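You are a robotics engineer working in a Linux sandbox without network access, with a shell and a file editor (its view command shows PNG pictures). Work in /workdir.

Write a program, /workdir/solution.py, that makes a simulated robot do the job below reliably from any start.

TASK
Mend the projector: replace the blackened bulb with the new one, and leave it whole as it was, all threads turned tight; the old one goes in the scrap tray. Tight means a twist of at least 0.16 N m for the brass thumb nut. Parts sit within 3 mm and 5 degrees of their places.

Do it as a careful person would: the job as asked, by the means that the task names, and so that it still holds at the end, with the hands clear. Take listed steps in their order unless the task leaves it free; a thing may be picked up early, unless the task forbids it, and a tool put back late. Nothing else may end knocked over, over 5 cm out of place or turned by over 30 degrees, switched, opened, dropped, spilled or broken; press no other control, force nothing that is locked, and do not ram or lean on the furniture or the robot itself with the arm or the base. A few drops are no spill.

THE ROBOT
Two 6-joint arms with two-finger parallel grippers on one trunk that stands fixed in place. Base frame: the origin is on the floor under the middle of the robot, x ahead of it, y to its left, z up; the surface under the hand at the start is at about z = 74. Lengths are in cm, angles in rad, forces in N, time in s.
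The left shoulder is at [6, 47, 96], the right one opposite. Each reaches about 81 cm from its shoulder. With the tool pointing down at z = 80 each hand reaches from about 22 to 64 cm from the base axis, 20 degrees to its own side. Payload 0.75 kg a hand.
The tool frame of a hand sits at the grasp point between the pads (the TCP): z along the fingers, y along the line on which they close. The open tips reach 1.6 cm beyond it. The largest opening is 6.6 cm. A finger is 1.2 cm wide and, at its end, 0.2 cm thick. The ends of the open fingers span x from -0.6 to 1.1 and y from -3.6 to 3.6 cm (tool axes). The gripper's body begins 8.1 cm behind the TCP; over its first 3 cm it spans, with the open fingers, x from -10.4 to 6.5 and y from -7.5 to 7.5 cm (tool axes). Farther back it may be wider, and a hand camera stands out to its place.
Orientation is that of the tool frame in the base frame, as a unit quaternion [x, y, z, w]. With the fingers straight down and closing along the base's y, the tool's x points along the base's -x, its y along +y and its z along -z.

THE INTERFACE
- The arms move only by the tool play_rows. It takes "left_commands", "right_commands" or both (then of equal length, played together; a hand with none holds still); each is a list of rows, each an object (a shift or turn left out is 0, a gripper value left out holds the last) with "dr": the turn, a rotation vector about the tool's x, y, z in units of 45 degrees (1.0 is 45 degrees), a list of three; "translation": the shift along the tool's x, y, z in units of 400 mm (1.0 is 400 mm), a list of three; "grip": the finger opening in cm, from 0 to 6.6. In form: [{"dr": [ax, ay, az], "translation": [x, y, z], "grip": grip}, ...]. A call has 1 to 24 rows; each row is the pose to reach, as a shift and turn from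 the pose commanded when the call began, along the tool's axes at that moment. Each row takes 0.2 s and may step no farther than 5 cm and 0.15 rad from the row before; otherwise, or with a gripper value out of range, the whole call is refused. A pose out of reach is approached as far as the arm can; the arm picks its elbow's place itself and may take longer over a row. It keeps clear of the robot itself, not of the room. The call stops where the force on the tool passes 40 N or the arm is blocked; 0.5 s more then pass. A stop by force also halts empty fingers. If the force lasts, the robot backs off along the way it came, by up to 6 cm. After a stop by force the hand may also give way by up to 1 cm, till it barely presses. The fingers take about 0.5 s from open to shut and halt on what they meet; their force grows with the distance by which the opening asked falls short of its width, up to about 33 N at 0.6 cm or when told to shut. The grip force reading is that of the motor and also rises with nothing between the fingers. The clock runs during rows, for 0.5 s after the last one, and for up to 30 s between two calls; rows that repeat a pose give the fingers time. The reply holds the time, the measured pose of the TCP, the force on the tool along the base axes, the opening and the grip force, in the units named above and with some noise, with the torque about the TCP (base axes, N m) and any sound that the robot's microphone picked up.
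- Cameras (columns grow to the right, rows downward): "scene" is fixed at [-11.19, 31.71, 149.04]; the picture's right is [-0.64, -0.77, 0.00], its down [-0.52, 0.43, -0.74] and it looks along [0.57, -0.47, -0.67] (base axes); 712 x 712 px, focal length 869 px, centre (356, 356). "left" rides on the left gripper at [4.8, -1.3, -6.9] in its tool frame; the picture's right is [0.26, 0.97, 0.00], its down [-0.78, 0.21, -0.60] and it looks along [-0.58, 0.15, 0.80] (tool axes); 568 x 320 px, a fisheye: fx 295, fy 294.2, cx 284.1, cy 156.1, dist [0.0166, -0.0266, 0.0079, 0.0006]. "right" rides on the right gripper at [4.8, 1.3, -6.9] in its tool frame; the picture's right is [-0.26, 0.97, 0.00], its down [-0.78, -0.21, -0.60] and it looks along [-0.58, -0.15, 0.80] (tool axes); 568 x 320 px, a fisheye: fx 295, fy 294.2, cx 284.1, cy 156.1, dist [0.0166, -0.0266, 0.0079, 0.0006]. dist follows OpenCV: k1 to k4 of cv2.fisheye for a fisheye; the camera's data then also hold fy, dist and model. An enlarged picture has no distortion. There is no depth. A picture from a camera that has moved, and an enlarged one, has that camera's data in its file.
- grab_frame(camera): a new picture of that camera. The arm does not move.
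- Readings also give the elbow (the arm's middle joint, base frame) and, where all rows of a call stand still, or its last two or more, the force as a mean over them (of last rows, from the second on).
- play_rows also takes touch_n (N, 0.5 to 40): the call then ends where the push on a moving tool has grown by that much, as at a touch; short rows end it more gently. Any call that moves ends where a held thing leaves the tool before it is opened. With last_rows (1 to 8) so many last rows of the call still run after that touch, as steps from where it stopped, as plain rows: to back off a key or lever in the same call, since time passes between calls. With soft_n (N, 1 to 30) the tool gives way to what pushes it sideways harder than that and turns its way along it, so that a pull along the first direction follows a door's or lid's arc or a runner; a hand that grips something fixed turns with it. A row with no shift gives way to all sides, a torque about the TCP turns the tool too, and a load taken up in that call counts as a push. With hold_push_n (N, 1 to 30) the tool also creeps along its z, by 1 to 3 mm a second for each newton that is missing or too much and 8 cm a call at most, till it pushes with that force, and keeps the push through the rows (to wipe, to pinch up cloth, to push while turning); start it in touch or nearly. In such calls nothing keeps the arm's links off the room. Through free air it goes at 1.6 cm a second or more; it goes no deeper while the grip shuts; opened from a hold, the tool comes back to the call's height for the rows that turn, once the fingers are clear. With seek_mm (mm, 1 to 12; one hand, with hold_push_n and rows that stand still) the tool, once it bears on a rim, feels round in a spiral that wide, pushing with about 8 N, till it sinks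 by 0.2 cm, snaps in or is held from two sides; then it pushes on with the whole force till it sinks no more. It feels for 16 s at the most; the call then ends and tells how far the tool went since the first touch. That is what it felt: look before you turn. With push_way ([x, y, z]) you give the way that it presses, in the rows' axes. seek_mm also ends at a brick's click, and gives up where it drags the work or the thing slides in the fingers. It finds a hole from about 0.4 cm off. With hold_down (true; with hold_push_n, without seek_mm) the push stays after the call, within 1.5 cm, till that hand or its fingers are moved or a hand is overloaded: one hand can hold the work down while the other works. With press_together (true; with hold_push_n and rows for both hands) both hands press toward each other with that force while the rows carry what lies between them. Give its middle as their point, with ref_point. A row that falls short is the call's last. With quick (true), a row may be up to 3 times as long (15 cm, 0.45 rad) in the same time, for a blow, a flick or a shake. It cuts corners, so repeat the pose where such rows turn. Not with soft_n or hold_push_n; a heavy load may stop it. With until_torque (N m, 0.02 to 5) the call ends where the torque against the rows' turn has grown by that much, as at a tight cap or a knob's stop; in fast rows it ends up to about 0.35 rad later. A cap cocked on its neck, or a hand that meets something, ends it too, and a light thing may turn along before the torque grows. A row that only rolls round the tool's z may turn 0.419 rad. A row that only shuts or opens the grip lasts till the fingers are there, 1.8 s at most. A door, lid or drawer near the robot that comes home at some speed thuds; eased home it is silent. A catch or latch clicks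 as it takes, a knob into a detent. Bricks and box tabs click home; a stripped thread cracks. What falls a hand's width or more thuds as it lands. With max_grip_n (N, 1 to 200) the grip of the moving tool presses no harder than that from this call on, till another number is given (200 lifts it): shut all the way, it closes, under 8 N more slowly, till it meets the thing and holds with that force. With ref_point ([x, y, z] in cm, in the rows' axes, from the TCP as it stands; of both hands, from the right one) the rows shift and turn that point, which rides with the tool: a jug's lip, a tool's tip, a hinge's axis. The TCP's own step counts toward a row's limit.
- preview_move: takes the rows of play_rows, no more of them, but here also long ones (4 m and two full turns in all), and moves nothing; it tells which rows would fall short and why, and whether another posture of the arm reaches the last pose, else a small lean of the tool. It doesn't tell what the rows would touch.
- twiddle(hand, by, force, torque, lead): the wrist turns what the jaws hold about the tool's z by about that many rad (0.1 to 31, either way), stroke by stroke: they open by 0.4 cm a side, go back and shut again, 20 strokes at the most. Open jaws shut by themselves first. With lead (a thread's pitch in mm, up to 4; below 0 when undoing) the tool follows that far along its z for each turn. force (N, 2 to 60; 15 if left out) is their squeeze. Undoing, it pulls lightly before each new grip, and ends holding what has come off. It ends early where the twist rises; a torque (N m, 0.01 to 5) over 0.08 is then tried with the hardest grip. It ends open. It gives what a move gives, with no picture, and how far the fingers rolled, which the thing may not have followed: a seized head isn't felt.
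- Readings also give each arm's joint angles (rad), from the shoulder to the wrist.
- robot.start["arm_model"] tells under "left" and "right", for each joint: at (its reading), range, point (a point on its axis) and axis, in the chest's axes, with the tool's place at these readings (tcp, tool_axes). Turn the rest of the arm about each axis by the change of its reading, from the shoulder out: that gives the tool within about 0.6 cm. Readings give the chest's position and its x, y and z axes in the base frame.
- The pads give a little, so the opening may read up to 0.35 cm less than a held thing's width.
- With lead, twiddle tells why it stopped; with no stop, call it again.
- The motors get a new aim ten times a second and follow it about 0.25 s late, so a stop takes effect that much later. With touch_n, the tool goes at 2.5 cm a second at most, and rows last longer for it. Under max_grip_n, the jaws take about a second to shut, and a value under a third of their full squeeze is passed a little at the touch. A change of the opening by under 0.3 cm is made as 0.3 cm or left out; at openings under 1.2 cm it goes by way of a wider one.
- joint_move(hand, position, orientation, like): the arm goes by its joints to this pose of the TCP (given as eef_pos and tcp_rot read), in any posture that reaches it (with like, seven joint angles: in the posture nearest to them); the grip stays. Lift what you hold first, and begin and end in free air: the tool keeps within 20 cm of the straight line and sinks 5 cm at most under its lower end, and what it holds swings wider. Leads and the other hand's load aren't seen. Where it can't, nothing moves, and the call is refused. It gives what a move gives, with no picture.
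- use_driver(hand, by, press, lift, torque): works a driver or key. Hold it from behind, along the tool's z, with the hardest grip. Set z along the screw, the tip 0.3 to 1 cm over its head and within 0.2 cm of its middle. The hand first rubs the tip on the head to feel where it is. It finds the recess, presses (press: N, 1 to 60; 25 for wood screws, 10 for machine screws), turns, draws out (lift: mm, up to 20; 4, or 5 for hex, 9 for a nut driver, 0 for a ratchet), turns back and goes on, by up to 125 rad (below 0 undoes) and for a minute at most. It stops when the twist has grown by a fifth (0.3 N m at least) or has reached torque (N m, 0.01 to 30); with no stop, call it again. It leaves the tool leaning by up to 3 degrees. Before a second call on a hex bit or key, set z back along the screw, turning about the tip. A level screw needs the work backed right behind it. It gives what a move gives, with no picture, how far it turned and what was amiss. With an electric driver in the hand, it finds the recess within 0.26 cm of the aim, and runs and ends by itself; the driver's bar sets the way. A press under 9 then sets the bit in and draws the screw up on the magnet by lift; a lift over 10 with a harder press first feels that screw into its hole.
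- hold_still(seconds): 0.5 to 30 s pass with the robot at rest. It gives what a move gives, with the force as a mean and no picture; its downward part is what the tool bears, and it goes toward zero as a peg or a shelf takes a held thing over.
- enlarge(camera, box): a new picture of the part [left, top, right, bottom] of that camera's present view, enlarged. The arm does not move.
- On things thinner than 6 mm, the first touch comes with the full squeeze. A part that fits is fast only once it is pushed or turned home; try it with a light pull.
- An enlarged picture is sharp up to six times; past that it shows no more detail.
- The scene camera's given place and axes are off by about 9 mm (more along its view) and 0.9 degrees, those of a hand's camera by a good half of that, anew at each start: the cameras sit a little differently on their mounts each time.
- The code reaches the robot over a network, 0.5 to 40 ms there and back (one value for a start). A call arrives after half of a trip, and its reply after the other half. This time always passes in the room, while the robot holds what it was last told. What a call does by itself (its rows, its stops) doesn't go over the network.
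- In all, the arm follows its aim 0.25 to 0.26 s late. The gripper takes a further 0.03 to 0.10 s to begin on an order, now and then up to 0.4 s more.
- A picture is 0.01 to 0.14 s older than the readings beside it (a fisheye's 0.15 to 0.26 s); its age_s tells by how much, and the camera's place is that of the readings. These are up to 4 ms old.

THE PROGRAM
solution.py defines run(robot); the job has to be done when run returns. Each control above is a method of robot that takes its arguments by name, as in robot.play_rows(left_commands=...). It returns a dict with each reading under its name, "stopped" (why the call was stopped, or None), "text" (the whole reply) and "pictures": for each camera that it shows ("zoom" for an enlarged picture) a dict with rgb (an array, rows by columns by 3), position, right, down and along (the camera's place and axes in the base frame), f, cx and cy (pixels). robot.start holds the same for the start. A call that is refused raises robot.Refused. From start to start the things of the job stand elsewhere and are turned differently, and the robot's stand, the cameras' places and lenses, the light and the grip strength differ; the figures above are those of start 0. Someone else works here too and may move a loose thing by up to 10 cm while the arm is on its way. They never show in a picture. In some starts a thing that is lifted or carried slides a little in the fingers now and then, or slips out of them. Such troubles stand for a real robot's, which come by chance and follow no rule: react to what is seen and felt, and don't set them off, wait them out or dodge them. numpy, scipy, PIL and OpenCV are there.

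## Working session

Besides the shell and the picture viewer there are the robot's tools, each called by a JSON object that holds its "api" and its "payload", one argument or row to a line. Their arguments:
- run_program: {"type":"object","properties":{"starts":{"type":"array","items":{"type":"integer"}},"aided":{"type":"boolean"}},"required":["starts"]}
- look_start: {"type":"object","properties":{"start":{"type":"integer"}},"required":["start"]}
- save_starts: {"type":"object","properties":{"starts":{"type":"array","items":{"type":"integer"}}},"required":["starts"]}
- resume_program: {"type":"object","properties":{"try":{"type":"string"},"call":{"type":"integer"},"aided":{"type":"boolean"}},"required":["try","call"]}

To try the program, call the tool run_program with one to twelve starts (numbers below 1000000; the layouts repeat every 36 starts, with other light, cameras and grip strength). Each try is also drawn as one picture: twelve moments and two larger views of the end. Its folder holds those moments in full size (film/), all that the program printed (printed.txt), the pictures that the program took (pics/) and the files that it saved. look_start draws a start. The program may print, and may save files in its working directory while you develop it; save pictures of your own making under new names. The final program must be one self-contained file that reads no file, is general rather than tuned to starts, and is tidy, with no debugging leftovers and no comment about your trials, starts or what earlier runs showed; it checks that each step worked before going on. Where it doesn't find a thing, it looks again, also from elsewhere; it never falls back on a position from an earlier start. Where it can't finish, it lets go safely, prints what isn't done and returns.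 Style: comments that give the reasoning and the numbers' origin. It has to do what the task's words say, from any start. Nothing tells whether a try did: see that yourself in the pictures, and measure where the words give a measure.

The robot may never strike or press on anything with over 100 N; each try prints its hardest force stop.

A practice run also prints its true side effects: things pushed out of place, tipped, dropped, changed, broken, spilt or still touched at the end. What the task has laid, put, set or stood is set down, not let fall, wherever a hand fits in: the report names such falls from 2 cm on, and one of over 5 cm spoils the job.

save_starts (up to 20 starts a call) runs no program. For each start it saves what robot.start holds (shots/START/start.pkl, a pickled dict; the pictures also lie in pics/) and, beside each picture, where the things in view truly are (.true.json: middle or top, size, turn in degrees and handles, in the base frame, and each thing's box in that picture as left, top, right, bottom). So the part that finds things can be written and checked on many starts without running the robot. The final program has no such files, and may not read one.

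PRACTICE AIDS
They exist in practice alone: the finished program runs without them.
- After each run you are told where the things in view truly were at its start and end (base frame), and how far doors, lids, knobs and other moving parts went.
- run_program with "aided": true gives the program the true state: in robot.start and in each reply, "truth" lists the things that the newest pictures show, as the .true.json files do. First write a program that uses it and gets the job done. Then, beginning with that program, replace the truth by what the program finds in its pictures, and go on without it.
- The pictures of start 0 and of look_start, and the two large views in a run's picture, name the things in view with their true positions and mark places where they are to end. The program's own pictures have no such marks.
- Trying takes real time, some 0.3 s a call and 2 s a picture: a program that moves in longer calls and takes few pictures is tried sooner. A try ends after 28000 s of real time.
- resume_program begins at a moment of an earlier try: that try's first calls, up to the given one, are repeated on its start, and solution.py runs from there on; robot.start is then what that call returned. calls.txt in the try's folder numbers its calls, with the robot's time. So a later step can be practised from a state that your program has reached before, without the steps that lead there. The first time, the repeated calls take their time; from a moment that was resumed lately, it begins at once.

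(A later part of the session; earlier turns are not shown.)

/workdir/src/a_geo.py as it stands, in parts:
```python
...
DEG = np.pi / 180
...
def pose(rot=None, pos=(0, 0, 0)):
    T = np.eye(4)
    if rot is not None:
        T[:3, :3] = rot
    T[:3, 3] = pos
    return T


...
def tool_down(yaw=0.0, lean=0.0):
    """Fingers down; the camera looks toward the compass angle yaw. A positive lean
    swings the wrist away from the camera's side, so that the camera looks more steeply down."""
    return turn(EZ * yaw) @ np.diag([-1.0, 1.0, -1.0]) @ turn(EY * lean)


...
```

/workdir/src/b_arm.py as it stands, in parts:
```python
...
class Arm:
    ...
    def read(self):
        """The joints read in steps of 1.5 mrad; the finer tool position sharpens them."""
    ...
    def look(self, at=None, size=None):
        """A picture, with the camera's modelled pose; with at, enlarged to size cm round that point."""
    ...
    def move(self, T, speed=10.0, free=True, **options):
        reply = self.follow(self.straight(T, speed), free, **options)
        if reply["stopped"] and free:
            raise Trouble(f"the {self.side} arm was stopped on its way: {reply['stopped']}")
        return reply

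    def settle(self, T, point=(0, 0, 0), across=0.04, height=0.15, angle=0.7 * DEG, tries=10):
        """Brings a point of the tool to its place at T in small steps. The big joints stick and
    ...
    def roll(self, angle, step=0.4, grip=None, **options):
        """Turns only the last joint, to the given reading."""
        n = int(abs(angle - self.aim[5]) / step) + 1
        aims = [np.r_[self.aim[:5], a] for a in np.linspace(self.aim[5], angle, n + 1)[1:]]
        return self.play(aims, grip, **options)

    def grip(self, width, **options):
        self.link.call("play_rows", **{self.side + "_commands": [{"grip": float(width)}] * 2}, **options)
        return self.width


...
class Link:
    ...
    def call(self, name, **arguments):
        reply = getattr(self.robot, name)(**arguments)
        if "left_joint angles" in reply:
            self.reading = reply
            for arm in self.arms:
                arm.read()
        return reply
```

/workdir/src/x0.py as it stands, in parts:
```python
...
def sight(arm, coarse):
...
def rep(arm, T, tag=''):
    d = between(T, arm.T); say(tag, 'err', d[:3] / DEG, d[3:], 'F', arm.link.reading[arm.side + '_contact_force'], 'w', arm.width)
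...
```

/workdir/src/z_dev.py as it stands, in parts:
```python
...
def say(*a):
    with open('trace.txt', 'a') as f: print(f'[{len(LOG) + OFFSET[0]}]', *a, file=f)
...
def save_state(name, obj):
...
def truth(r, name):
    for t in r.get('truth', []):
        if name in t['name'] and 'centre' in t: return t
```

```bash
cd /workdir; cat src/x0.py; cat src/x2.py; cat tab.py; python3 tab.py
```

```text
def slot_edges():
    E = []
    for y in 2.4 + 0.8 * np.arange(6):
        for s in (-1, 1):
            E += [line((-2, y + s * .15, 89.21), (2, y + s * .15, 89.21), 0.45, s * EY)]
            E += [line((2 * s, y - .15, 89.21), (2 * s, y + .15, 89.21), 0.3, s * EX, 0.1)] * 2
    return np.vstack(E)
SLOTS = slot_edges()
COVER_TOP = np.vstack([SLOTS, rectangle(-2.9, 2.9, -2, 7.6, 89.2)])
BOARD = rectangle(-9.5, 9.5, -22.6, 39.4, 75, 1.0)
BOXES = [([-2.88,-1.98,79.4],[2.88,7.58,89.18]), ([-1.3,-1.3,89.2],[1.3,1.3,90.7]),([-4.5,-3.2,76],[4.5,22,79.4]),([-3.2,9,79],[3.2,23,89]),([-6.5,12,80],[6.5,15,90.2])]
def find_slots(view, xr, yr, angles=range(-8, 9, 2), scales=(0.93, 1, 1.07), z=89.2, res=0.06):
    xs, ys = np.arange(xr[0] - 4, xr[1] + 4, res), np.arange(yr[0] - 4, yr[1] + 4, res)
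    g = np.log(view.plan(xs, ys, z)[0].astype(np.float32).mean(2) + 12)
    g = cv2.GaussianBlur(g, (0, 0), 0.06 / res) - cv2.GaussianBlur(g, (0, 0), 0.4 / res)
    a = np.arange(-3.3, 3.31, res); X, Y = np.meshgrid(a, a, indexing='ij'); best = (-1,)
    for an in angles:
        for sc in scales:
            c, s = np.cos(an * DEG) / sc, np.sin(an * DEG) / sc
            x = c * X + s * Y; y = -s * X + c * Y
            t = -((abs(x) < 2) & (abs(y) < 2.2) & (abs((y % 0.8) - 0.4) < 0.15)).astype(np.float32)
            t = cv2.GaussianBlur(t, (0, 0), 0.08 / res) - cv2.GaussianBlur(t, (0, 0), 0.4 / res)
            _, v, _, l = cv2.minMaxLoc(cv2.matchTemplate(g, t, cv2.TM_CCOEFF_NORMED))
            if v > best[0]: best = (v, xs[l[1]] + 3.3, ys[l[0]] + 3.3, an, sc)
    v, x, y, an, sc = best; R = turn(-an * DEG * EZ)
    return v, pose(R @ view.T[:3, :3], R @ (view.T[:3, 3] - [x, y, z]) / sc + [0, 4.4, z])
def fit_cam(view, E, T, sigma, reaches):
    return fit_pose(lambda T: [(view, E[~hidden(E[:, :3], T[:3, 3], BOXES)], lambda X: X)], T, sigma, reaches)
def sight(arm, coarse):
    view = arm.look()
    if coarse:
        v, T = find_slots(view, (-3, 3), (1, 8))
        fits = [fit_cam(view, COVER_TOP, fit_cam(view, SLOTS, shift(0, dy) @ T, (0.02, 3), (2.5, 2)).T, (0.1, 3), (3, 2, 1.5)) for dy in (0, -.8, .8)]
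        T = max(fits, key=lambda f: f.good).T
        f = fit_cam(view, np.vstack([COVER_TOP, BOARD]), T, (0.1, 3), (3, 2, 1.5))
    else: f = fit_cam(view, COVER_TOP, view.T, (0.005, .3), (4, 3, 2, 1.5))
    d = between(view.T @ inv(arm.mount), f.T @ inv(arm.mount))
    say('sight', f.good, f.shown, d[:3] / DEG, d[3:])
    if coarse is not None and f.good > 90: arm.learn(f)
    elif f.good > 25: arm.trust(f)
def calibrate(arm):
    V = []
    for w in (3.5, 6.6):
        arm.grip(w); v = arm.look(); v.mask[:] = False; V.append((v, arm.width))
    m = arm.mount
    say('mount', arm.measure_mount(V), between(m, arm.mount))
def rep(arm, T, tag=''):
    d = between(T, arm.T); say(tag, 'err', d[:3] / DEG, d[3:], 'F', arm.link.reading[arm.side + '_contact_force'], 'w', arm.width)
def run(robot):
    try: go(robot)
    finally: dump()
def go(robot):
    link = Link(robot); L, R = Arm(link, 'left'), Arm(link, 'right'); link.arms = [L, R]
    o = truth(robot.start, 'nut')['centre']
    for a in link.arms: a.base = a.base_prior = shift(-o[0], -o[1])
    R.move(R.base @ pose(tool_down(), (30, -30, 103)))
    L.move(pose(tool_down(-90 * DEG, 0), (0, 10, 100)))
    calibrate(L)
    for i, (yaw, lean, p) in enumerate([(-90, 10, (0, 8, 99)), (-30, 10, (-4, 6, 98)), (-150, 5, (1, 8, 98)), (-90, 25, (0, 6, 96)), (-90, 0, (0, 6, 94))]):
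        L.move(pose(tool_down(yaw * DEG, lean * DEG), p)); sight(L, True)
    L.mount_free = False
    T = pose(tool_down(-90 * DEG), (0, 0, 93.3)); L.move(T, 5); L.roll(-2.95)
    say(L.q, L.axes[5])
    z = 91.05
    for i in range(14):
        T = pose(tool_down(np.arctan2(-L.T[1, 0], -L.T[0, 0])), (0, 0, z))
        L.move(T, 2); sight(L, None); L.settle(T); rep(L, T)
        L.grip(0, max_grip_n=25 if i == 0 else 12); w = L.width
        T1 = L.T
        if i > 0: L.move(shift(0, 0, 0.5) @ T1, 2, free=False); rep(L, T1, 'pull')
        r = L.roll(2.95); say('rolled', L.T[:3, 3] - T1[:3, 3], r['left_wrist_torque'], r['left_contact_force'], w, L.width, r['time_s'])
        r = link.call('grab_frame', camera='left'); say(truth(r, 'nut'))
        if L.T[2, 3] - T1[2, 3] > 0.35:
            L.move(shift(0, 0, 1.0) @ T1, 2, free=False); rep(L, T1, 'pull2')
            if L.T[2, 3] - T1[2, 3] > 0.7 and L.width > 2: break
        L.grip(4.2); L.roll(-2.95); z += 0.094
    else: return
    save_state('nut', dict(link=link))
    L.move(shift(0, 0, 4) @ L.T, 3); L.look(); link.call('grab_frame', camera='scene')
    L.move(pose(tool_down(0), (0, 8, 99))); L.look(); L.move(pose(tool_down(0), (-5, 36, 99))); L.move(pose(tool_down(0), (-5, 36, 79))); L.look()
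    T = pose(tool_down(0), (-5, 36, 76.6)); L.move(T, 2, free=False); rep(L, T); L.grip(4); L.move(shift(0, 0, 4) @ T, 4)
    r = link.call('grab_frame', camera='left'); say(truth(r, 'nut'))
    L.move(pose(tool_down(0), (-5, 36, 99)), grip=6.6)
    L.move(pose(tool_down(-90 * DEG, 10 * DEG), (0, 4, 96))); sight(L, None); L.look((0, 0, 89.5), 4)
    T = pose(tool_down(-90 * DEG), (0, 2.8, 92)); L.move(T, 4); sight(L, None); L.settle(T)
    T = pose(tool_down(-90 * DEG), (0, 2.8, 88.7)); L.move(T, 2, free=False); rep(L, T); sight(L, None); L.settle(T)
    L.grip(0, max_grip_n=25); rep(L, T, 'gripped'); L.look()
    save_state('cover', dict(link=link))
    for h in (1.5, 5, 11):
        L.move(shift(0, 0, h) @ T, 3, free=False); rep(L, shift(0, 0, h) @ T, 'lift'); r = link.call('grab_frame', camera='left'); say(truth(r, 'cover'))
    link.call('grab_frame', camera='scene')
    L.move(pose(tool_down(-90 * DEG), (5, 31, 101.5)), 8); T = pose(tool_down(-90 * DEG), (5, 31, 84.1)); L.move(shift(0, 0, 2) @ T, 8); L.move(T, 2, free=False); rep(L, T)
    L.grip(6.6); L.move(shift(0, 0, 4) @ T, 3); r = link.call('grab_frame', camera='left'); say(r['truth'])
    L.move(pose(tool_down(-90 * DEG), (5, 31, 100)))
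    L.move(pose(tool_down(-90 * DEG, 15 * DEG), (0, 6, 97)))
    save_state('open', dict(link=link))
    r = link.call('grab_frame', camera='left'); say(r['truth'])
    r = link.call('grab_frame', camera='scene'); say(r['truth'])
import json,pickle,glob
for s in range(36):
    d=pickle.load(open(f'shots/{s}/start.pkl','rb'))
    T={}
    for c in ['scene','left','right']:
        for t in json.load(open(f'shots/{s}/pics/000_{c}.true.json'))['things']:
            if 'centre' in t: T[t['name']]=t
    print(s,'cam',d['pictures']['scene']['position'],round(d['pictures']['scene']['f']),d['pictures']['scene']['rgb'].shape,'L',d['left_eef_pos'],'R',d['right_eef_pos'],d['chest position'])
    print('    ',' | '.join(f"{n[-9:]} {t['centre']} {t['yaw']} {t['tilt']}" for n,t in sorted(T.items())))
0 cam [-11.19  31.71 149.04] 869 (712, 712, 3) L [36.85, 19.57, 103.39] R [34.56, -6.72, 103.29] [-0.0, 0.01, 96.0]
     thumb nut [36.7, 5.1, 89.9] -90.0 0 | red cover [36.7, 7.9, 84.3] -90.0 0 | new bulb [32.1, -2.3, 76.3] -43.0 90 | projector [36.7, 14.9, 82.6] -90.0 0 | r leaflet [69.8, 3.4, 87.3] -78.0 0 | crap tray [36.7, -12.8, 76.1] -90.0 0 | lap board [36.7, 13.5, 75.4] -90.0 0
1 cam [ 31.41 -59.65 143.15] 810 (712, 712, 3) L [30.52, 17.91, 111.27] R [27.8, -7.78, 107.66] [0.0, 0.0, 96.0]
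     thumb nut [36.7, 5.1, 89.9] -90.0 0 | red cover [36.7, 7.9, 84.3] -90.0 0 | new bulb [28.4, -7.2, 76.3] -7.0 90 | projector [36.7, 14.9, 82.6] -90.0 0 | crap tray [36.7, -12.8, 76.1] -90.0 0 | lap board [36.7, 13.5, 75.4] -90.0 0
2 cam [ 12.79 -56.65 136.13] 935 (712, 712, 3) L [31.47, 16.17, 105.59] R [28.02, -6.73, 108.56] [-0.0, -0.01, 96.01]
     thumb nut [36.7, 5.1, 89.9] -90.0 0 | red cover [36.7, 7.9, 84.3] -90.0 0 | new bulb [38.4, -0.2, 76.2] -92.0 90 | projector [36.7, 14.9, 82.6] -90.0 0 | r leaflet [62.2, 16.2, 87.3] -78.0 0 | crap tray [38.5, -11.4, 76.1] -91.0 0 | lap board [36.7, 13.5, 75.4] -90.0 0
3 cam [-64.47 -59.43 178.68] 978 (712, 712, 3) L [36.07, 37.63, 109.74] R [35.18, -3.11, 103.23] [-0.01, 0.02, 96.01]
     thumb nut [41.7, 15.1, 89.9] -90.0 0 | red cover [41.7, 17.9, 84.3] -90.0 0 | new bulb [47.6, 5.0, 76.3] 10.0 90 | projector [41.7, 24.9, 82.6] -90.0 0 | crap tray [41.7, -2.8, 76.1] -90.0 0 | lap board [41.7, 23.5, 75.4] -90.0 0
4 cam [ 10.63 -12.1  167.01] 963 (712, 712, 3) L [32.3, 14.3, 103.38] R [33.36, -11.33, 103.32] [-0.0, -0.0, 96.0]
     thumb nut [41.7, 0.1, 89.9] -90.0 0 | red cover [41.7, 2.9, 84.3] -90.0 0 | new bulb [34.5, -9.2, 76.3] -111.0 90 | projector [41.7, 9.9, 82.6] -90.0 0 | r leaflet [65.0, -1.9, 87.3] -90.0 0 | crap tray [41.7, -17.8, 76.1] -90.0 0 | lap board [41.7, 8.5, 75.4] -90.0 0
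5 cam [ 32.23  71.97 142.87] 788 (712, 712, 3) L [35.73, 21.65, 106.59] R [34.07, -8.78, 103.24] [0.01, -0.0, 95.99]
     thumb nut [41.7, 5.1, 89.9] -90.0 0 | red cover [41.7, 7.9, 84.3] -90.0 0 | new bulb [48.9, -3.3, 76.3] 117.0 90 | projector [41.7, 14.9, 82.6] -90.0 0 | r leaflet [69.1, 7.4, 87.3] -100.0 0 | crap tray [32.7, -8.5, 76.1] -117.0 0 | lap board [41.7, 13.5, 75.4] -90.0 0
6 cam [  6.25  60.11 110.96] 978 (712, 712, 3) L [33.11, 12.18, 103.4] R [28.9, -20.41, 114.65] [0.0, -0.01, 95.99]
     thumb nut [41.7, -4.9, 89.9] -90.0 0 | red cover [41.7, -2.1, 84.3] -90.0 0 | new bulb [36.7, -13.1, 76.2] -38.0 90 | projector [41.7, 4.9, 82.6] -90.0 0 | crap tray [41.7, -22.8, 76.1] -90.0 0 | lap board [41.7, 3.5, 75.4] -90.0 0
7 cam [-26.39  55.39 184.67] 978 (712, 712, 3) L [36.5, 20.21, 103.4] R [34.37, -7.61, 103.24] [0.01, 0.01, 96.0]
     thumb nut [41.7, 5.1, 89.9] -90.0 0 | red cover [41.7, 7.9, 84.3] -90.0 0 | new bulb [49.7, -5.0, 76.2] -55.0 91 | projector [41.7, 14.9, 82.6] -90.0 0 | r leaflet [68.4, 20.3, 87.3] -83.0 0 | crap tray [34.1, -9.9, 76.1] 174.0 0 | lap board [41.7, 13.5, 75.4] -90.0 0
8 cam [ -6.64 -26.26 159.83] 978 (712, 712, 3) L [32.7, 13.27, 103.43] R [31.63, -15.43, 103.43] [-0.0, -0.0, 96.01]
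     thumb nut [36.7, 0.1, 89.9] -90.0 0 | red cover [36.7, 2.9, 84.3] -90.0 0 | new bulb [31.4, -11.1, 76.3] -22.0 90 | projector [36.7, 9.9, 82.6] -90.0 0 | r leaflet [64.9, 2.3, 87.3] -102.0 0 | crap tray [41.9, -17.6, 76.1] -78.0 0 | lap board [36.7, 8.5, 75.4] -90.0 0
9 cam [ 21.71  86.89 169.12] 978 (712, 712, 3) L [29.78, 74.52, 106.28] R [27.88, -7.31, 108.49] [-0.0, -0.0, 96.01]
     thumb nut [41.7, 5.1, 89.9] -90.0 0 | red cover [41.7, 7.9, 84.3] -90.0 0 | new bulb [36.8, -3.8, 76.3] -35.0 90 | projector [41.7, 14.9, 82.6] -90.0 0 | crap tray [41.7, -12.8, 76.1] -90.0 0 | lap board [41.7, 13.5, 75.4] -90.0 0
10 cam [ 25.22  64.81 145.71] 751 (712, 712, 3) L [32.76, 13.01, 103.33] R [31.48, -15.88, 103.45] [-0.0, -0.0, 96.01]
     thumb nut [41.7, 0.1, 89.9] -90.0 0 | red cover [41.7, 2.9, 84.3] -90.0 0 | new bulb [38.9, -5.5, 76.3] 108.0 90 | projector [41.7, 9.9, 82.6] -90.0 0 | r leaflet [71.2, 3.5, 87.3] -99.0 0 | crap tray [34.0, -14.7, 76.1] -117.0 0 | lap board [41.7, 8.5, 75.4] -90.0 0
11 cam [-49.75 -49.   154.15] 978 (712, 712, 3) L [39.06, 24.5, 103.47] R [27.72, -7.7, 106.68] [0.01, 0.01, 96.01]
     thumb nut [41.7, 5.1, 89.9] -90.0 0 | red cover [41.7, 7.9, 84.3] -90.0 0 | new bulb [46.3, -3.5, 76.3] -11.0 90 | projector [41.7, 14.9, 82.6] -90.0 0 | r leaflet [71.5, 10.9, 87.3] -102.0 0 | crap tray [33.0, -8.5, 76.1] 102.0 0 | lap board [41.7, 13.5, 75.4] -90.0 0
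12 cam [ 34.87  55.61 164.21] 841 (712, 712, 3) L [30.86, 17.24, 109.63] R [27.28, -9.43, 109.34] [-0.0, 0.01, 96.0]
     thumb nut [46.7, 5.1, 89.9] -90.0 0 | red cover [46.7, 7.9, 84.3] -90.0 0 | new bulb [55.0, -1.9, 76.2] -106.0 91 | projector [46.7, 14.9, 82.6] -90.0 0 | crap tray [39.8, -11.0, 76.1] 176.0 0 | lap board [46.7, 13.5, 75.4] -90.0 0
13 cam [ 19.39  63.17 139.17] 791 (712, 712, 3) L [33.53, 10.95, 103.31] R [31.67, -15.56, 103.43] [-0.01, -0.02, 95.98]
     thumb nut [41.7, 0.1, 89.9] -90.0 0 | red cover [41.7, 2.9, 84.3] -90.0 0 | new bulb [34.0, -7.2, 76.2] 60.0 90 | projector [41.7, 9.9, 82.6] -90.0 0 | r leaflet [71.3, 7.2, 87.3] -86.0 0 | crap tray [50.2, -14.7, 76.1] -58.0 0 | lap board [41.7, 8.5, 75.4] -90.0 0
14 cam [ 15.22   4.13 170.69] 978 (712, 712, 3) L [31.6, 15.79, 103.41] R [34.41, -7.46, 103.34] [-0.01, 0.01, 95.98]
     thumb nut [46.7, 5.1, 89.9] -90.0 0 | red cover [46.7, 7.9, 84.3] -90.0 0 | new bulb [39.8, -4.8, 76.3] -57.0 90 | projector [46.7, 14.9, 82.6] -90.0 0 | r leaflet [71.9, 11.5, 87.3] -89.0 0 | crap tray [45.4, -12.7, 76.1] 91.0 0 | lap board [46.7, 13.5, 75.4] -90.0 0
15 cam [-41.47 -36.19 170.39] 978 (712, 712, 3) L [33.98, 24.32, 109.61] R [34.24, -8.16, 103.31] [0.01, 0.01, 95.98]
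     thumb nut [36.7, 10.1, 89.9] -90.0 0 | red cover [36.7, 12.9, 84.3] -90.0 0 | new bulb [28.9, 1.0, 76.2] 120.0 90 | projector [36.7, 19.9, 82.6] -90.0 0 | r leaflet [63.7, 23.0, 87.3] -103.0 0 | crap tray [36.7, -7.8, 76.1] -90.0 0 | lap board [36.7, 18.5, 75.4] -90.0 0
16 cam [-20.17  42.61 137.68] 826 (712, 712, 3) L [31.87, 27.16, 112.86] R [28.59, -3.58, 106.76] [-0.03, -0.02, 95.97]
     thumb nut [36.7, 10.1, 89.9] -90.0 0 | red cover [36.7, 12.9, 84.3] -90.0 0 | new bulb [29.6, 1.2, 76.3] 34.0 90 | projector [36.7, 19.9, 82.6] -90.0 0 | crap tray [36.7, -7.8, 76.1] -90.0 0 | lap board [36.7, 18.5, 75.4] -90.0 0
17 cam [-10.16 -40.13 139.49] 916 (712, 712, 3) L [31.41, 16.1, 103.48] R [33.46, -11.15, 103.39] [-0.0, -0.01, 95.99]
     thumb nut [41.7, 5.1, 89.9] -90.0 0 | red cover [41.7, 7.9, 84.3] -90.0 0 | new bulb [56.6, -8.9, 75.2] 158.0 90 | projector [41.7, 14.9, 82.6] -90.0 0 | crap tray [41.7, -12.8, 76.1] -90.0 0 | lap board [41.7, 13.5, 75.4] -90.0 0
18 cam [ -4.96 -70.74 162.67] 978 (712, 712, 3) L [29.14, 20.09, 112.13] R [28.4, -4.94, 106.67] [-0.0, 0.0, 95.99]
     thumb nut [51.7, 10.1, 89.9] -90.0 0 | red cover [51.7, 12.9, 84.3] -90.0 0 | new bulb [50.8, 4.3, 76.2] -91.0 90 | projector [51.7, 19.9, 82.6] -90.0 0 | crap tray [54.2, -9.1, 76.1] 33.0 0 | lap board [51.7, 18.5, 75.4] -90.0 0
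19 cam [ 38.34 -48.12 150.18] 774 (712, 712, 3) L [37.13, 29.98, 103.47] R [34.45, -7.12, 103.31] [-0.02, 0.01, 96.0]
     thumb nut [51.7, 10.1, 89.9] -90.0 0 | red cover [51.7, 12.9, 84.3] -90.0 0 | new bulb [61.1, 10.3, 76.2] 70.0 89 | projector [51.7, 19.9, 82.6] -90.0 0 | crap tray [51.7, -7.8, 76.1] -90.0 0 | lap board [51.7, 18.5, 75.4] -90.0 0
20 cam [-23.17  69.76 186.28] 978 (712, 712, 3) L [40.99, 38.57, 106.64] R [28.83, -0.16, 103.27] [-0.01, -0.01, 96.01]
     thumb nut [36.7, 15.1, 89.9] -90.0 0 | red cover [36.7, 17.9, 84.3] -90.0 0 | new bulb [47.2, 8.9, 76.0] -35.0 107 | projector [36.7, 24.9, 82.6] -90.0 0 | r leaflet [60.1, 34.2, 87.3] -84.0 0 | crap tray [39.4, -3.8, 76.1] -84.0 0 | lap board [36.7, 23.5, 75.4] -90.0 0
21 cam [ -5.07  -3.08 202.55] 978 (712, 712, 3) L [31.47, 16.03, 103.39] R [33.67, -10.12, 103.35] [-0.02, 0.01, 96.03]
     thumb nut [41.7, 5.1, 89.9] -90.0 0 | red cover [41.7, 7.9, 84.3] -90.0 0 | new bulb [49.6, -2.5, 76.3] -151.0 90 | projector [41.7, 14.9, 82.6] -90.0 0 | r leaflet [65.2, 14.6, 87.3] -91.0 0 | crap tray [41.7, -12.8, 76.1] -90.0 0 | lap board [41.7, 13.5, 75.4] -90.0 0
22 cam [ 18.81   2.32 169.75] 918 (712, 712, 3) L [32.31, 26.67, 112.2] R [28.58, -3.72, 106.41] [0.01, 0.01, 96.02]
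     thumb nut [41.7, 15.1, 89.9] -90.0 0 | red cover [41.7, 17.9, 84.3] -90.0 0 | new bulb [38.1, 8.8, 76.2] -60.0 90 | projector [41.7, 24.9, 82.6] -90.0 0 | crap tray [48.1, -0.3, 76.1] -1.0 0 | lap board [41.7, 23.5, 75.4] -90.0 0
23 cam [ 12.14 103.83 157.13] 978 (712, 712, 3) L [38.0, 33.99, 110.62] R [28.43, -4.66, 106.09] [0.01, -0.01, 96.0]
     thumb nut [41.7, 10.1, 89.9] -90.0 0 | red cover [41.7, 12.9, 84.3] -90.0 0 | new bulb [35.6, 1.5, 76.3] 18.0 90 | projector [41.7, 19.9, 82.6] -90.0 0 | crap tray [41.7, -7.8, 76.1] -90.0 0 | lap board [41.7, 18.5, 75.4] -90.0 0
24 cam [-15.76 -31.59 148.75] 923 (712, 712, 3) L [30.64, 17.69, 111.2] R [32.85, -12.8, 103.37] [0.0, -0.01, 95.99]
     thumb nut [41.7, 5.1, 89.9] -90.0 0 | red cover [41.7, 7.9, 84.3] -90.0 0 | new bulb [37.8, -1.0, 76.2] 131.0 90 | projector [41.7, 14.9, 82.6] -90.0 0 | crap tray [36.5, -12.5, 76.1] -127.0 0 | lap board [41.7, 13.5, 75.4] -90.0 0
25 cam [ 20.12 -70.42 176.25] 978 (712, 712, 3) L [34.92, 22.93, 106.32] R [34.0, -9.16, 103.28] [-0.01, 0.0, 95.99]
     thumb nut [46.7, 10.1, 89.9] -90.0 0 | red cover [46.7, 12.9, 84.3] -90.0 0 | new bulb [46.0, 4.5, 76.2] -96.0 90 | projector [46.7, 19.9, 82.6] -90.0 0 | crap tray [46.7, -7.8, 76.1] -90.0 0 | lap board [46.7, 18.5, 75.4] -90.0 0
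26 cam [ 13.35 -66.98 137.03] 902 (712, 712, 3) L [26.25, 12.17, 106.99] R [27.29, -9.15, 108.28] [0.0, -0.01, 95.98]
     thumb nut [36.7, 0.1, 89.9] -90.0 0 | red cover [36.7, 2.9, 84.3] -90.0 0 | new bulb [41.8, -4.7, 76.2] 77.0 90 | projector [36.7, 9.9, 82.6] -90.0 0 | r leaflet [63.2, -5.1, 87.3] -81.0 0 | crap tray [36.7, -17.8, 76.1] -90.0 0 | lap board [36.7, 8.5, 75.4] -90.0 0
27 cam [ 20.5   72.12 183.48] 978 (712, 712, 3) L [32.78, 13.08, 103.39] R [32.55, -13.46, 103.34] [0.0, -0.0, 95.98]
     thumb nut [41.7, 0.1, 89.9] -90.0 0 | red cover [41.7, 2.9, 84.3] -90.0 0 | new bulb [50.6, -8.8, 76.2] -26.0 90 | projector [41.7, 9.9, 82.6] -90.0 0 | crap tray [43.3, -17.0, 76.1] 109.0 0 | lap board [41.7, 8.5, 75.4] -90.0 0
28 cam [ -7.2   38.13 153.56] 858 (712, 712, 3) L [31.21, 27.91, 116.37] R [28.86, 1.24, 103.27] [-0.02, 0.01, 96.02]
     thumb nut [36.7, 15.1, 89.9] -90.0 0 | red cover [36.7, 17.9, 84.3] -90.0 0 | new bulb [31.2, 6.7, 76.3] -167.0 90 | projector [36.7, 24.9, 82.6] -90.0 0 | r leaflet [65.5, 10.8, 87.3] -76.0 0 | crap tray [37.3, -4.5, 76.1] 161.0 0 | lap board [36.7, 23.5, 75.4] -90.0 0
29 cam [ 13.92  30.62 175.08] 726 (712, 712, 3) L [36.47, 33.17, 109.86] R [28.7, -2.78, 107.93] [0.0, 0.0, 96.01]
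     thumb nut [36.7, 10.1, 89.9] -90.0 0 | red cover [36.7, 12.9, 84.3] -90.0 0 | new bulb [43.3, 3.1, 76.3] -105.0 90 | projector [36.7, 19.9, 82.6] -90.0 0 | r leaflet [64.3, 25.5, 87.3] -92.0 0 | crap tray [36.7, -7.8, 76.1] -90.0 0 | lap board [36.7, 18.5, 75.4] -90.0 0
30 cam [ 17.95  93.36 135.93] 790 (712, 712, 3) L [30.62, 28.58, 115.24] R [28.81, -0.38, 103.28] [-0.01, -0.01, 96.0]
     thumb nut [41.7, 15.1, 89.9] -90.0 0 | red cover [41.7, 17.9, 84.3] -90.0 0 | new bulb [34.1, 6.8, 76.2] 102.0 90 | projector [41.7, 24.9, 82.6] -90.0 0 | crap tray [50.0, 1.5, 76.1] 117.0 0 | lap board [41.7, 23.5, 75.4] -90.0 0
31 cam [ 40.49  71.08 150.46] 756 (712, 712, 3) L [30.02, 18.78, 112.16] R [28.43, -5.04, 108.0] [-0.01, 0.01, 96.0]
     thumb nut [46.7, 10.1, 89.9] -90.0 0 | red cover [46.7, 12.9, 84.3] -90.0 0 | new bulb [50.7, 3.4, 76.2] 24.0 90 | projector [46.7, 19.9, 82.6] -90.0 0 | crap tray [53.4, -6.2, 76.1] 92.0 0 | lap board [46.7, 18.5, 75.4] -90.0 0
32 cam [ 16.3  -44.43 152.89] 812 (712, 712, 3) L [35.44, 22.17, 103.42] R [28.56, -4.33, 108.1] [-0.0, 0.0, 96.01]
     thumb nut [46.7, 10.1, 89.9] -90.0 0 | red cover [46.7, 12.9, 84.3] -90.0 0 | new bulb [41.8, 3.9, 76.2] 28.0 90 | projector [46.7, 19.9, 82.6] -90.0 0 | crap tray [39.0, -5.1, 76.1] -73.0 0 | lap board [46.7, 18.5, 75.4] -90.0 0
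33 cam [  8.35  87.62 174.18] 978 (712, 712, 3) L [26.02, 12.65, 109.13] R [27.36, -9.12, 105.68] [-0.01, -0.01, 95.99]
     thumb nut [41.7, 5.1, 89.9] -90.0 0 | red cover [41.7, 7.9, 84.3] -90.0 0 | new bulb [48.3, -4.5, 76.3] 97.0 90 | projector [41.7, 14.9, 82.6] -90.0 0 | crap tray [32.9, -8.5, 76.1] -168.0 0 | lap board [41.7, 13.5, 75.4] -90.0 0
34 cam [ 41.25 -52.01 135.68] 832 (712, 712, 3) L [29.39, 29.73, 115.24] R [34.76, -5.79, 103.33] [-0.0, -0.0, 96.0]
     thumb nut [46.7, 15.1, 89.9] -90.0 0 | red cover [46.7, 17.9, 84.3] -90.0 0 | new bulb [51.6, 8.4, 76.2] 44.0 90 | projector [46.7, 24.9, 82.6] -90.0 0 | crap tray [50.5, -0.9, 76.1] -62.0 0 | lap board [46.7, 23.5, 75.4] -90.0 0
35 cam [ 23.69  35.89 170.02] 826 (712, 712, 3) L [28.08, 21.57, 112.96] R [28.82, -1.16, 103.3] [-0.01, -0.0, 96.0]
     thumb nut [41.7, 15.1, 89.9] -90.0 0 | red cover [41.7, 17.9, 84.3] -90.0 0 | new bulb [45.8, 5.0, 76.2] -174.0 90 | projector [41.7, 24.9, 82.6] -90.0 0 | crap tray [41.7, -2.8, 76.1] -90.0 0 | lap board [41.7, 23.5, 75.4] -90.0 0
```

View /workdir/start0/pics/000_scene.png

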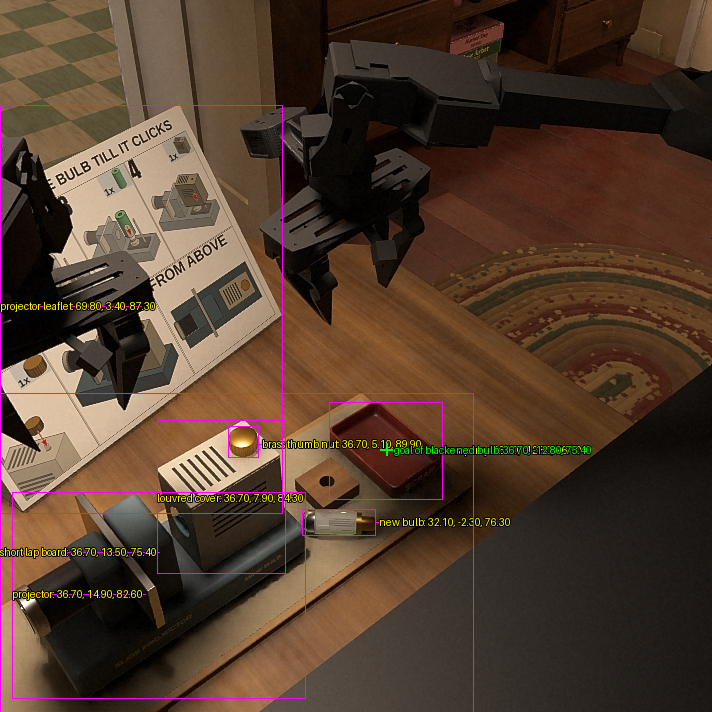

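```bash
cd /workdir; ls runs/008_start0 runs/008_start0/pics; cat runs/008_start0/calls.txt | cut -c1-200; cat runs/008_start0/printed.txt | tail; python3 -c "
import pickle
d=pickle.load(open('shots/0/start.pkl','rb'))
print(d['arm_model'])"
```

```text
runs/008_start0:
calls.txt
film
film.png
log.pkl
pics
printed.txt
solution.py
trace.txt

runs/008_start0/pics:
000_left.json
000_left.png
000_right.json
000_right.png
000_scene.json
000_scene.png
005_left.json
005_left.png
007_left.json
007_left.png
009_left.json
009_left.png
012_left.json
012_left.png
015_left.json
015_left.png
017_left.json
017_left.png
020_left.json
020_left.png
025_left.json
025_left.png
030_left.json
030_left.png
035_left.json
035_left.png
041_left.json
041_left.png
1 3.4 s play_rows
2 7.5 s play_rows
3 8.6 s play_rows
4 8.7 s grab_frame
5 10.2 s play_rows
6 10.2 s grab_frame
7 11.7 s play_rows
8 11.7 s grab_frame
9 15.2 s play_rows
10 15.2 s grab_frame
11 20.5 s play_rows
12 20.5 s grab_frame
13 23.8 s play_rows
14 23.8 s grab_frame
15 26.0 s play_rows
16 26.0 s grab_frame
17 28.3 s play_rows
18 30.1 s play_rows
19 32.2 s play_rows
20 32.2 s grab_frame
21 33.2 s play_rows
22 35.3 s play_rows
23 38.8 s play_rows
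24 38.8 s grab_frame
25 40.0 s play_rows
26 43.5 s play_rows
27 44.2 s play_rows
28 44.2 s grab_frame
29 45.2 s play_rows
30 47.3 s play_rows
31 48.6 s play_rows
32 52.1 s play_rows
33 52.1 s grab_frame
         ~~^^^^^^^
  File "solution.py", line 739, in go
    L.move(shift(0, 0, 1.0) @ T1, 2, free=False); rep(L, T1, 'pull2')
    ~~~~~~^^^^^^^^^^^^^^^^^^^^^^^^^^^^^^^^^^^^^^
  File "solution.py", line 559, in move
    reply = self.follow(self.straight(T, speed), free, **options)
                        ~~~~~~~~~~~~~^^^^^^^^^^
  File "solution.py", line 554, in straight
    raise Trouble(f"the {self.side} arm cannot reach {np.round(T[:3, 3], 1)}")
<run_path>.Trouble: the left arm cannot reach [ 0.  -0.2 92.3]
{'left': {'at': [0.72658, 0.1953, 0.00017, 1.40516, 0.00035, 1.55858, 0.72274], 'range': [[-3.05433, 3.05433], [-1.81514, 1.22173], [0.0, 0.0], [0.03491, 3.10669], [-3.05433, 3.05433], [-1.8326, 2.19911], [-3.05433, 3.05433]], 'point': [[6.0, 47.0, -4.8], [6.0, 47.0, 0.0], [6.0, 47.0, 0.0], [14.72, 39.25, 28.27], [29.66, 25.97, 27.68], [37.13, 19.33, 27.38], [36.99, 19.45, 16.91]], 'axis': [[0.0, 0.0, -1.0], [0.6643, 0.7474, 0.0], [0.0, 0.0, 0.0], [0.6643, 0.7474, 0.0], [-0.7471, 0.664, 0.0297], [0.6643, 0.7474, -0.0003], [0.0132, -0.0114, 0.9998]], 'slides': [False, False, False, False, False, False, False], 'tcp': [36.87, 19.56, 7.41], 'tool_axes': [[-0.9999, 0.003, 0.0125], [0.0032, 0.9999, 0.0113], [-0.0125, 0.0114, -0.9999]]}, 'right': {'at': [0.9526, 0.51801, 0.00017, 0.91438, 0.00332, 1.7277, 0.94754], 'range': [[-3.05433, 3.05433], [-1.81514, 1.22173], [0.0, 0.0], [0.03491, 3.10669], [-3.05433, 3.05433], [-1.8326, 2.19911], [-3.05433, 3.05433]], 'point': [[6.0, -47.0, -4.81], [6.0, -47.0, 0.0], [6.0, -47.0, 0.0], [17.61, -30.68, 23.12], [29.09, -14.54, 25.88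], [34.83, -6.46, 27.26], [34.68, -6.6, 16.78]], 'axis': [[0.0, 0.0, 1.0], [-0.815, 0.5795, 0.0], [0.0, 0.0, 0.0], [-0.815, 0.5795, 0.0], [0.574, 0.8072, 0.138], [-0.8152, 0.5791, 0.0033], [-0.0135, -0.0132, -0.9998]], 'slides': [False, False, False, False, False, False, False], 'tcp': [34.56, -6.73, 7.29], 'tool_axes': [[-0.9999, -0.0048, 0.0127], [-0.0049, 0.9999, -0.0131], [-0.0127, -0.0132, -0.9998]]}}
```

```bash
cd /workdir/src; python3 - <<'E'
s=open('x2.py').read()
a=s.index("    T = pose(tool_down(-90 * DEG), (0, 0, 93.3))"); b=s.index("    save_state('nut'")
s=s[:a]+'''    T = pose(tool_down(-90 * DEG), (0, 0, 93.3)); L.move(T, 5); L.roll(-2.9)
    say(L.q, L.axes[5])
    z = 91.05; zs = []
    for i in range(12):
        T = pose(tool_down(np.arctan2(-L.T[1, 0], -L.T[0, 0])), (0, 0, z))
        L.move(T, 2); sight(L, None); L.settle(T); rep(L, T)
        L.grip(0, max_grip_n=25 if i == 0 else 12); w = L.width
        T1 = L.T
        r = L.roll(2.9); say('rolled', L.T[:3, 3] - T1[:3, 3], r['left_wrist_torque'], r['left_contact_force'], w, L.width, r['time_s'])
        r = link.call('grab_frame', camera='left'); t = truth(r, 'nut'); say(t); say(truth(r, 'cover'))
        zs.append(t['centre'][2])
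        if i >= 5 and zs[-1] <= zs[-3] or i == 11: break
        L.grip(4.2); L.roll(-2.9); z = 91.05 + t['centre'][2] - 89.9
'''+s[b:]
s=s.replace("L.move(pose(tool_down(0), (0, 8, 99))); L.look(); L.move(pose(tool_down(0), (-5, 36, 99)))","L.roll(0.5); L.move(pose(tool_down(0), (0, 8, 99))); L.look(); L.move(pose(tool_down(0), (-5, 36, 99)))")
open('x2.py','w').write(s)
E
cat a_geo.py b_arm.py z_dev.py x0.py x2.py > ../solution.py
```

```text
(no output)
```

{"api": "run_program", "payload": {
  "starts": [0],
  "aided": true
}}

```text
start 0: the program ran to its end; ended at 217 s after 155 calls; force stops 5, the hardest at 56 N; side effects: none; picture: runs/009_start0/film.png
truly, at the start (base frame, cm): louvred cover middle [36.7, 7.9, 84.3], turned -90.0 degrees; new bulb middle [32.1, -2.3, 76.3], turned -43.0 degrees; brass thumb nut middle [36.7, 5.1, 89.9], turned -90.0 degrees; scrap tray top [36.7, -12.8, 75.4], turned -90.0 degrees; projector middle [36.7, 14.9, 82.6], turned -90.0 degrees; scrap tray middle [36.7, -12.8, 76.1], turned -90.0 degrees; short lap board middle [36.7, 13.5, 75.4], turned -90.0 degrees; projector leaflet middle [69.8, 3.4, 87.3], turned -78.0 degrees
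truly, at the end (base frame, cm): louvred cover middle [35.1, 7.6, 84.3], turned -94.0 degrees; new bulb middle [32.1, -2.3, 76.3], turned -43.0 degrees; brass thumb nut middle [34.9, 4.9, 90.5], turned 80.0 degrees; scrap tray top [36.7, -12.8, 75.4], turned -90.0 degrees; projector middle [35.5, 14.6, 82.6], turned -94.0 degrees; short lap board middle [36.7, 13.5, 75.4], turned -90.0 degrees; scrap tray middle [36.7, -12.8, 76.1], turned -90.0 degrees; projector leaflet middle [69.8, 3.4, 87.3], turned -78.0 degrees
```

```bash
cd /workdir; cut -c1-230 runs/009_start0/trace.txt
```

```text
[6] mount True [-0.   -0.   -0.   -0.55  0.27  0.15]
[8] sight 211 255 [-3.08  0.36 -3.71] [-0.41 -0.49  0.03]
[10] sight 184 203 [ 0.36  0.12 -0.46] [ 0.1  -0.09 -0.04]
[12] sight 198 220 [-0.07  0.4   0.78] [-0.05  0.08  0.01]
[14] sight 206 231 [-0.24  0.11 -1.11] [ 0.05 -0.02 -0.09]
[16] sight 205 238 [ 1.41 -0.23  0.04] [-0.02 -0.04  0.05]
[18] [ 0.93  0.64  1.05 -0.02  1.48 -2.9 ] [ 0.01 -0.01  1.  ]
[20] sight 122 129 [-0.22 -0.07  0.08] [ 0.05  0.02 -0.03]
[23]  err [ 0.09 -0.15  0.01] [-0.02 -0.01 -0.02] F [1.2, -1.6, 1.0] w 6.6
[25] rolled [-0.05 -0.03  0.08] [0.04, 0.19, -0.01] [-1.8, 1.2, 2.6] 2.45 2.45 41.0
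[26] {'name': 'brass thumb nut', 'centre': [36.7, 5.1, 90.0], 'size': [2.6, 2.6, 1.5], 'yaw': -118.0, 'tilt': 0, 'foot_top_z': [89.3, 90.8]}
[26] {'name': 'louvred cover', 'centre': [36.7, 7.9, 84.3], 'size': [9.6, 5.8, 9.8], 'yaw': -90.0, 'tilt': 0, 'foot_top_z': [79.4, 89.2]}
[30] sight 62 64 [-0.05  0.04 -0.01] [ 0.06  0.03 -0.03]
[38]  err [ 0.07 -0.32  0.11] [ 0.02 -0.01  0.06] F [2.5, -4.3, -1.9] w 4.23
[40] rolled [-0.14 -0.03  0.19] [0.12, -0.11, -0.01] [1.4, -1.4, -0.5] 2.5 2.52 59.6
[41] {'name': 'brass thumb nut', 'centre': [36.7, 5.1, 90.1], 'size': [2.6, 2.6, 1.5], 'yaw': -148.0, 'tilt': 0, 'foot_top_z': [89.4, 90.9]}
[41] {'name': 'louvred cover', 'centre': [36.7, 7.9, 84.3], 'size': [9.6, 5.8, 9.8], 'yaw': -90.0, 'tilt': 0, 'foot_top_z': [79.4, 89.2]}
[45] sight 65 66 [-0.03  0.04  0.09] [-0.03  0.    0.03]
[53]  err [ 0.   -0.02  0.03] [-0.    0.01 -0.02] F [0.1, -0.7, -1.7] w 4.22
[55] rolled [-0.19 -0.04  0.08] [0.03, 0.18, -0.01] [3.1, -3.4, 0.8] 2.5 2.52 78.0
[56] {'name': 'brass thumb nut', 'centre': [36.7, 5.1, 90.2], 'size': [2.6, 2.6, 1.5], 'yaw': -176.0, 'tilt': 0, 'foot_top_z': [89.5, 91.0]}
[56] {'name': 'louvred cover', 'centre': [36.7, 7.9, 84.3], 'size': [9.6, 5.8, 9.8], 'yaw': -90.0, 'tilt': 0, 'foot_top_z': [79.4, 89.2]}
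[60] sight 52 65 [-0.06  0.01 -0.14] [-0.06  0.01 -0.07]
[63]  err [ 0.13 -0.29 -0.11] [-0.02  0.    0.01] F [1.4, -0.8, -1.4] w 4.22
[65] rolled [-0.06 -0.09  0.2 ] [0.0, 0.01, 0.0] [2.0, -0.8, 1.0] 2.52 2.52 92.1
[66] {'name': 'brass thumb nut', 'centre': [36.7, 5.1, 90.3], 'size': [2.6, 2.6, 1.5], 'yaw': 154.0, 'tilt': 0, 'foot_top_z': [89.6, 91.1]}
[66] {'name': 'louvred cover', 'centre': [36.7, 7.9, 84.3], 'size': [9.6, 5.8, 9.8], 'yaw': -90.0, 'tilt': 0, 'foot_top_z': [79.4, 89.2]}
[70] sight 62 65 [-0.05 -0.01 -0.01] [ 0.06 -0.07  0.1 ]
[72]  err [ 0.08 -0.18  0.08] [ 0.02  0.03 -0.1 ] F [1.7, -3.0, 1.1] w 4.22
[74] rolled [-0.19  0.03  0.1 ] [-0.15, -0.05, -0.03] [-0.5, 0.7, 5.1] 2.48 2.48 105.1
[75] {'name': 'brass thumb nut', 'centre': [36.5, 5.1, 90.4], 'size': [2.6, 2.6, 1.5], 'yaw': 122.0, 'tilt': 0, 'foot_top_z': [89.7, 91.2]}
[75] {'name': 'louvred cover', 'centre': [36.6, 7.9, 84.3], 'size': [9.6, 5.8, 9.8], 'yaw': -91.0, 'tilt': 0, 'foot_top_z': [79.4, 89.2]}
[79] sight 45 72 [ 0.01 -0.07  0.22] [-0.02  0.14 -0.19]
[81]  err [-0.25 -0.07 -0.23] [-0.   -0.02 -0.08] F [-0.1, -0.5, -1.7] w 4.18
[83] rolled [-0.74 -0.75  0.21] [0.12, 0.04, -0.03] [0.4, -5.1, -0.7] 2.52 2.31 118.2
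[84] {'name': 'brass thumb nut', 'centre': [35.9, 4.9, 90.5], 'size': [2.6, 2.6, 1.5], 'yaw': 67.0, 'tilt': 0, 'foot_top_z': [89.7, 91.2]}
[84] {'name': 'louvred cover', 'centre': [35.9, 7.7, 84.3], 'size': [9.6, 5.8, 9.8], 'yaw': -91.0, 'tilt': 0, 'foot_top_z': [79.4, 89.2]}
[88] sight 42 68 [ 0.02 -0.02  0.15] [-0.08  0.1   0.06]
[90]  err [-0.38 -0.03 -0.  ] [ 0.02 -0.02  0.12] F [-1.3, 1.3, 1.6] w 4.22
[92] STOP play_rows stopped in row 6 (left hand): the held thing left the tool; the commanded pose is now the measured one
[92] rolled [1.54 1.   0.12] [0.15, 0.01, -0.05] [2.2, -2.6, 0.5] 2.36 0.0 130.3
[93] {'name': 'brass thumb nut', 'centre': [35.9, 4.9, 90.5], 'size': [2.6, 2.6, 1.5], 'yaw': 35.0, 'tilt': 0, 'foot_top_z': [89.7, 91.2]}
[93] {'name': 'louvred cover', 'centre': [35.9, 7.7, 84.3], 'size': [9.6, 5.8, 9.8], 'yaw': -91.0, 'tilt': 0, 'foot_top_z': [79.4, 89.2]}
[97] sight 37 89 [-0.04 -0.01  0.1 ] [-0.06  0.12 -0.05]
[100]  err [-0.13 -0.06  0.01] [ 0.01 -0.04 -0.12] F [-0.9, 0.9, 1.0] w 4.2
[102] rolled [ 0.61  0.41 -0.08] [0.01, -0.11, 0.0] [0.3, -2.0, 0.4] 0.0 0.0 144.6
[103] {'name': 'brass thumb nut', 'centre': [34.9, 4.9, 90.5], 'size': [2.6, 2.6, 1.5], 'yaw': 80.0, 'tilt': 0, 'foot_top_z': [89.7, 91.2]}
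[103] {'name': 'louvred cover', 'centre': [35.0, 7.7, 84.3], 'size': [9.6, 5.8, 9.8], 'yaw': -94.0, 'tilt': 0, 'foot_top_z': [79.4, 89.2]}
[103] state nut
[113]  err [-0.16 -0.25  0.04] [-0.01 -0.08  0.17] F [-0.2, 0.5, 14.2] w 0.0
[116] {'name': 'brass thumb nut', 'centre': [34.9, 4.9, 90.5], 'size': [2.6, 2.6, 1.5], 'yaw': 80.0, 'tilt': 0, 'foot_top_z': [89.7, 91.2]}
[119] sight 13 169 [ 0.01 -0.01 -0.03] [ 0.02  0.03 -0.01]
[122] sight 27 135 [ 0.02  0.02 -0.11] [-0.03 -0.14 -0.3 ]
[125]  err [-1.17 -0.42 -0.52] [ 0.03 -0.07  1.96] F [-4.5, 7.0, 33.2] w 6.6
[126] sight 11 141 [ 0.02 -0.02  0.02] [ 0.06  0.03 -0.01]
[128] STOP play_rows stopped in row 2 (left hand): the force on the tool passed its limit at 56 N (the readings are from after the stop); the commanded pose is now the measured one
[130] STOP play_rows stopped in row 2 (left hand): the force on the tool passed its limit at 54 N (the readings are from after the stop); the commanded pose is now the measured one
[132] STOP play_rows stopped in row 2 (left hand): the force on the tool passed its limit at 40 N (the readings are from after the stop); the commanded pose is now the measured one
[134] STOP play_rows stopped in row 2 (left hand): the force on the tool passed its limit at 44 N (the readings are from after the stop); the commanded pose is now the measured one
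[136] STOP play_rows stopped in row 2 (left hand): the force on the tool passed its limit at 41 N (the readings are from after the stop); the commanded pose is now the measured one
[137] gripped err [-1.31 -1.   -0.83] [ 0.07 -0.09  2.02] F [-0.2, -0.2, 0.3] w 0.0
[138] state cover
[139] lift err [-0.17 -0.51  0.36] [ 0.17 -0.04  0.42] F [-4.8, 6.0, 6.9] w 0.0
[140] {'name': 'louvred cover', 'centre': [35.2, 7.6, 84.3], 'size': [9.6, 5.8, 9.8], 'yaw': -94.0, 'tilt': 0, 'foot_top_z': [79.4, 89.2]}
[141] lift err [ 0.06 -0.34  0.03] [ 0.2  -0.09 -0.11] F [0.1, -1.2, -3.1] w 0.0
[142] {'name': 'louvred cover', 'centre': [35.1, 7.6, 84.3], 'size': [9.6, 5.8, 9.8], 'yaw': -94.0, 'tilt': 0, 'foot_top_z': [79.4, 89.2]}
[143] lift err [ 0.01 -0.23  0.02] [ 0.39 -0.41  0.  ] F [0.3, -0.2, -2.0] w 0.0
[144] {'name': 'louvred cover', 'centre': [35.1, 7.6, 84.3], 'size': [9.6, 5.8, 9.8], 'yaw': -94.0, 'tilt': 0, 'foot_top_z': [79.4, 89.2]}
[148]  err [-0.06  0.67 -0.64] [-0.59 -0.54 -0.21] F [-4.2, 1.1, 1.2] w 0.0
[151] [{'name': 'louvred cover', 'centre': [35.1, 7.6, 84.3], 'size': [9.6, 5.8, 9.8], 'yaw': -94.0, 'tilt': 0, 'foot_top_z': [79.4, 89.2]}, {'name': 'new bulb', 'centre': [32.1, -2.3, 76.3], 'size': [2.5, 2.5, 7.6], 'yaw': -43.0,
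[153] state open
[154] [{'name': 'louvred cover', 'centre': [35.1, 7.6, 84.3], 'size': [9.6, 5.8, 9.8], 'yaw': -94.0, 'tilt': 0, 'foot_top_z': [79.4, 89.2]}, {'name': 'new bulb', 'centre': [32.1, -2.3, 76.3], 'size': [2.5, 2.5, 7.6], 'yaw': -43.0,
[155] [{'name': 'louvred cover', 'centre': [35.1, 7.6, 84.3], 'size': [9.6, 5.8, 9.8], 'yaw': -94.0, 'tilt': 0, 'foot_top_z': [79.4, 89.2]}, {'name': 'new bulb', 'centre': [32.1, -2.3, 76.3], 'size': [2.5, 2.5, 7.6], 'yaw': -43.0,
```

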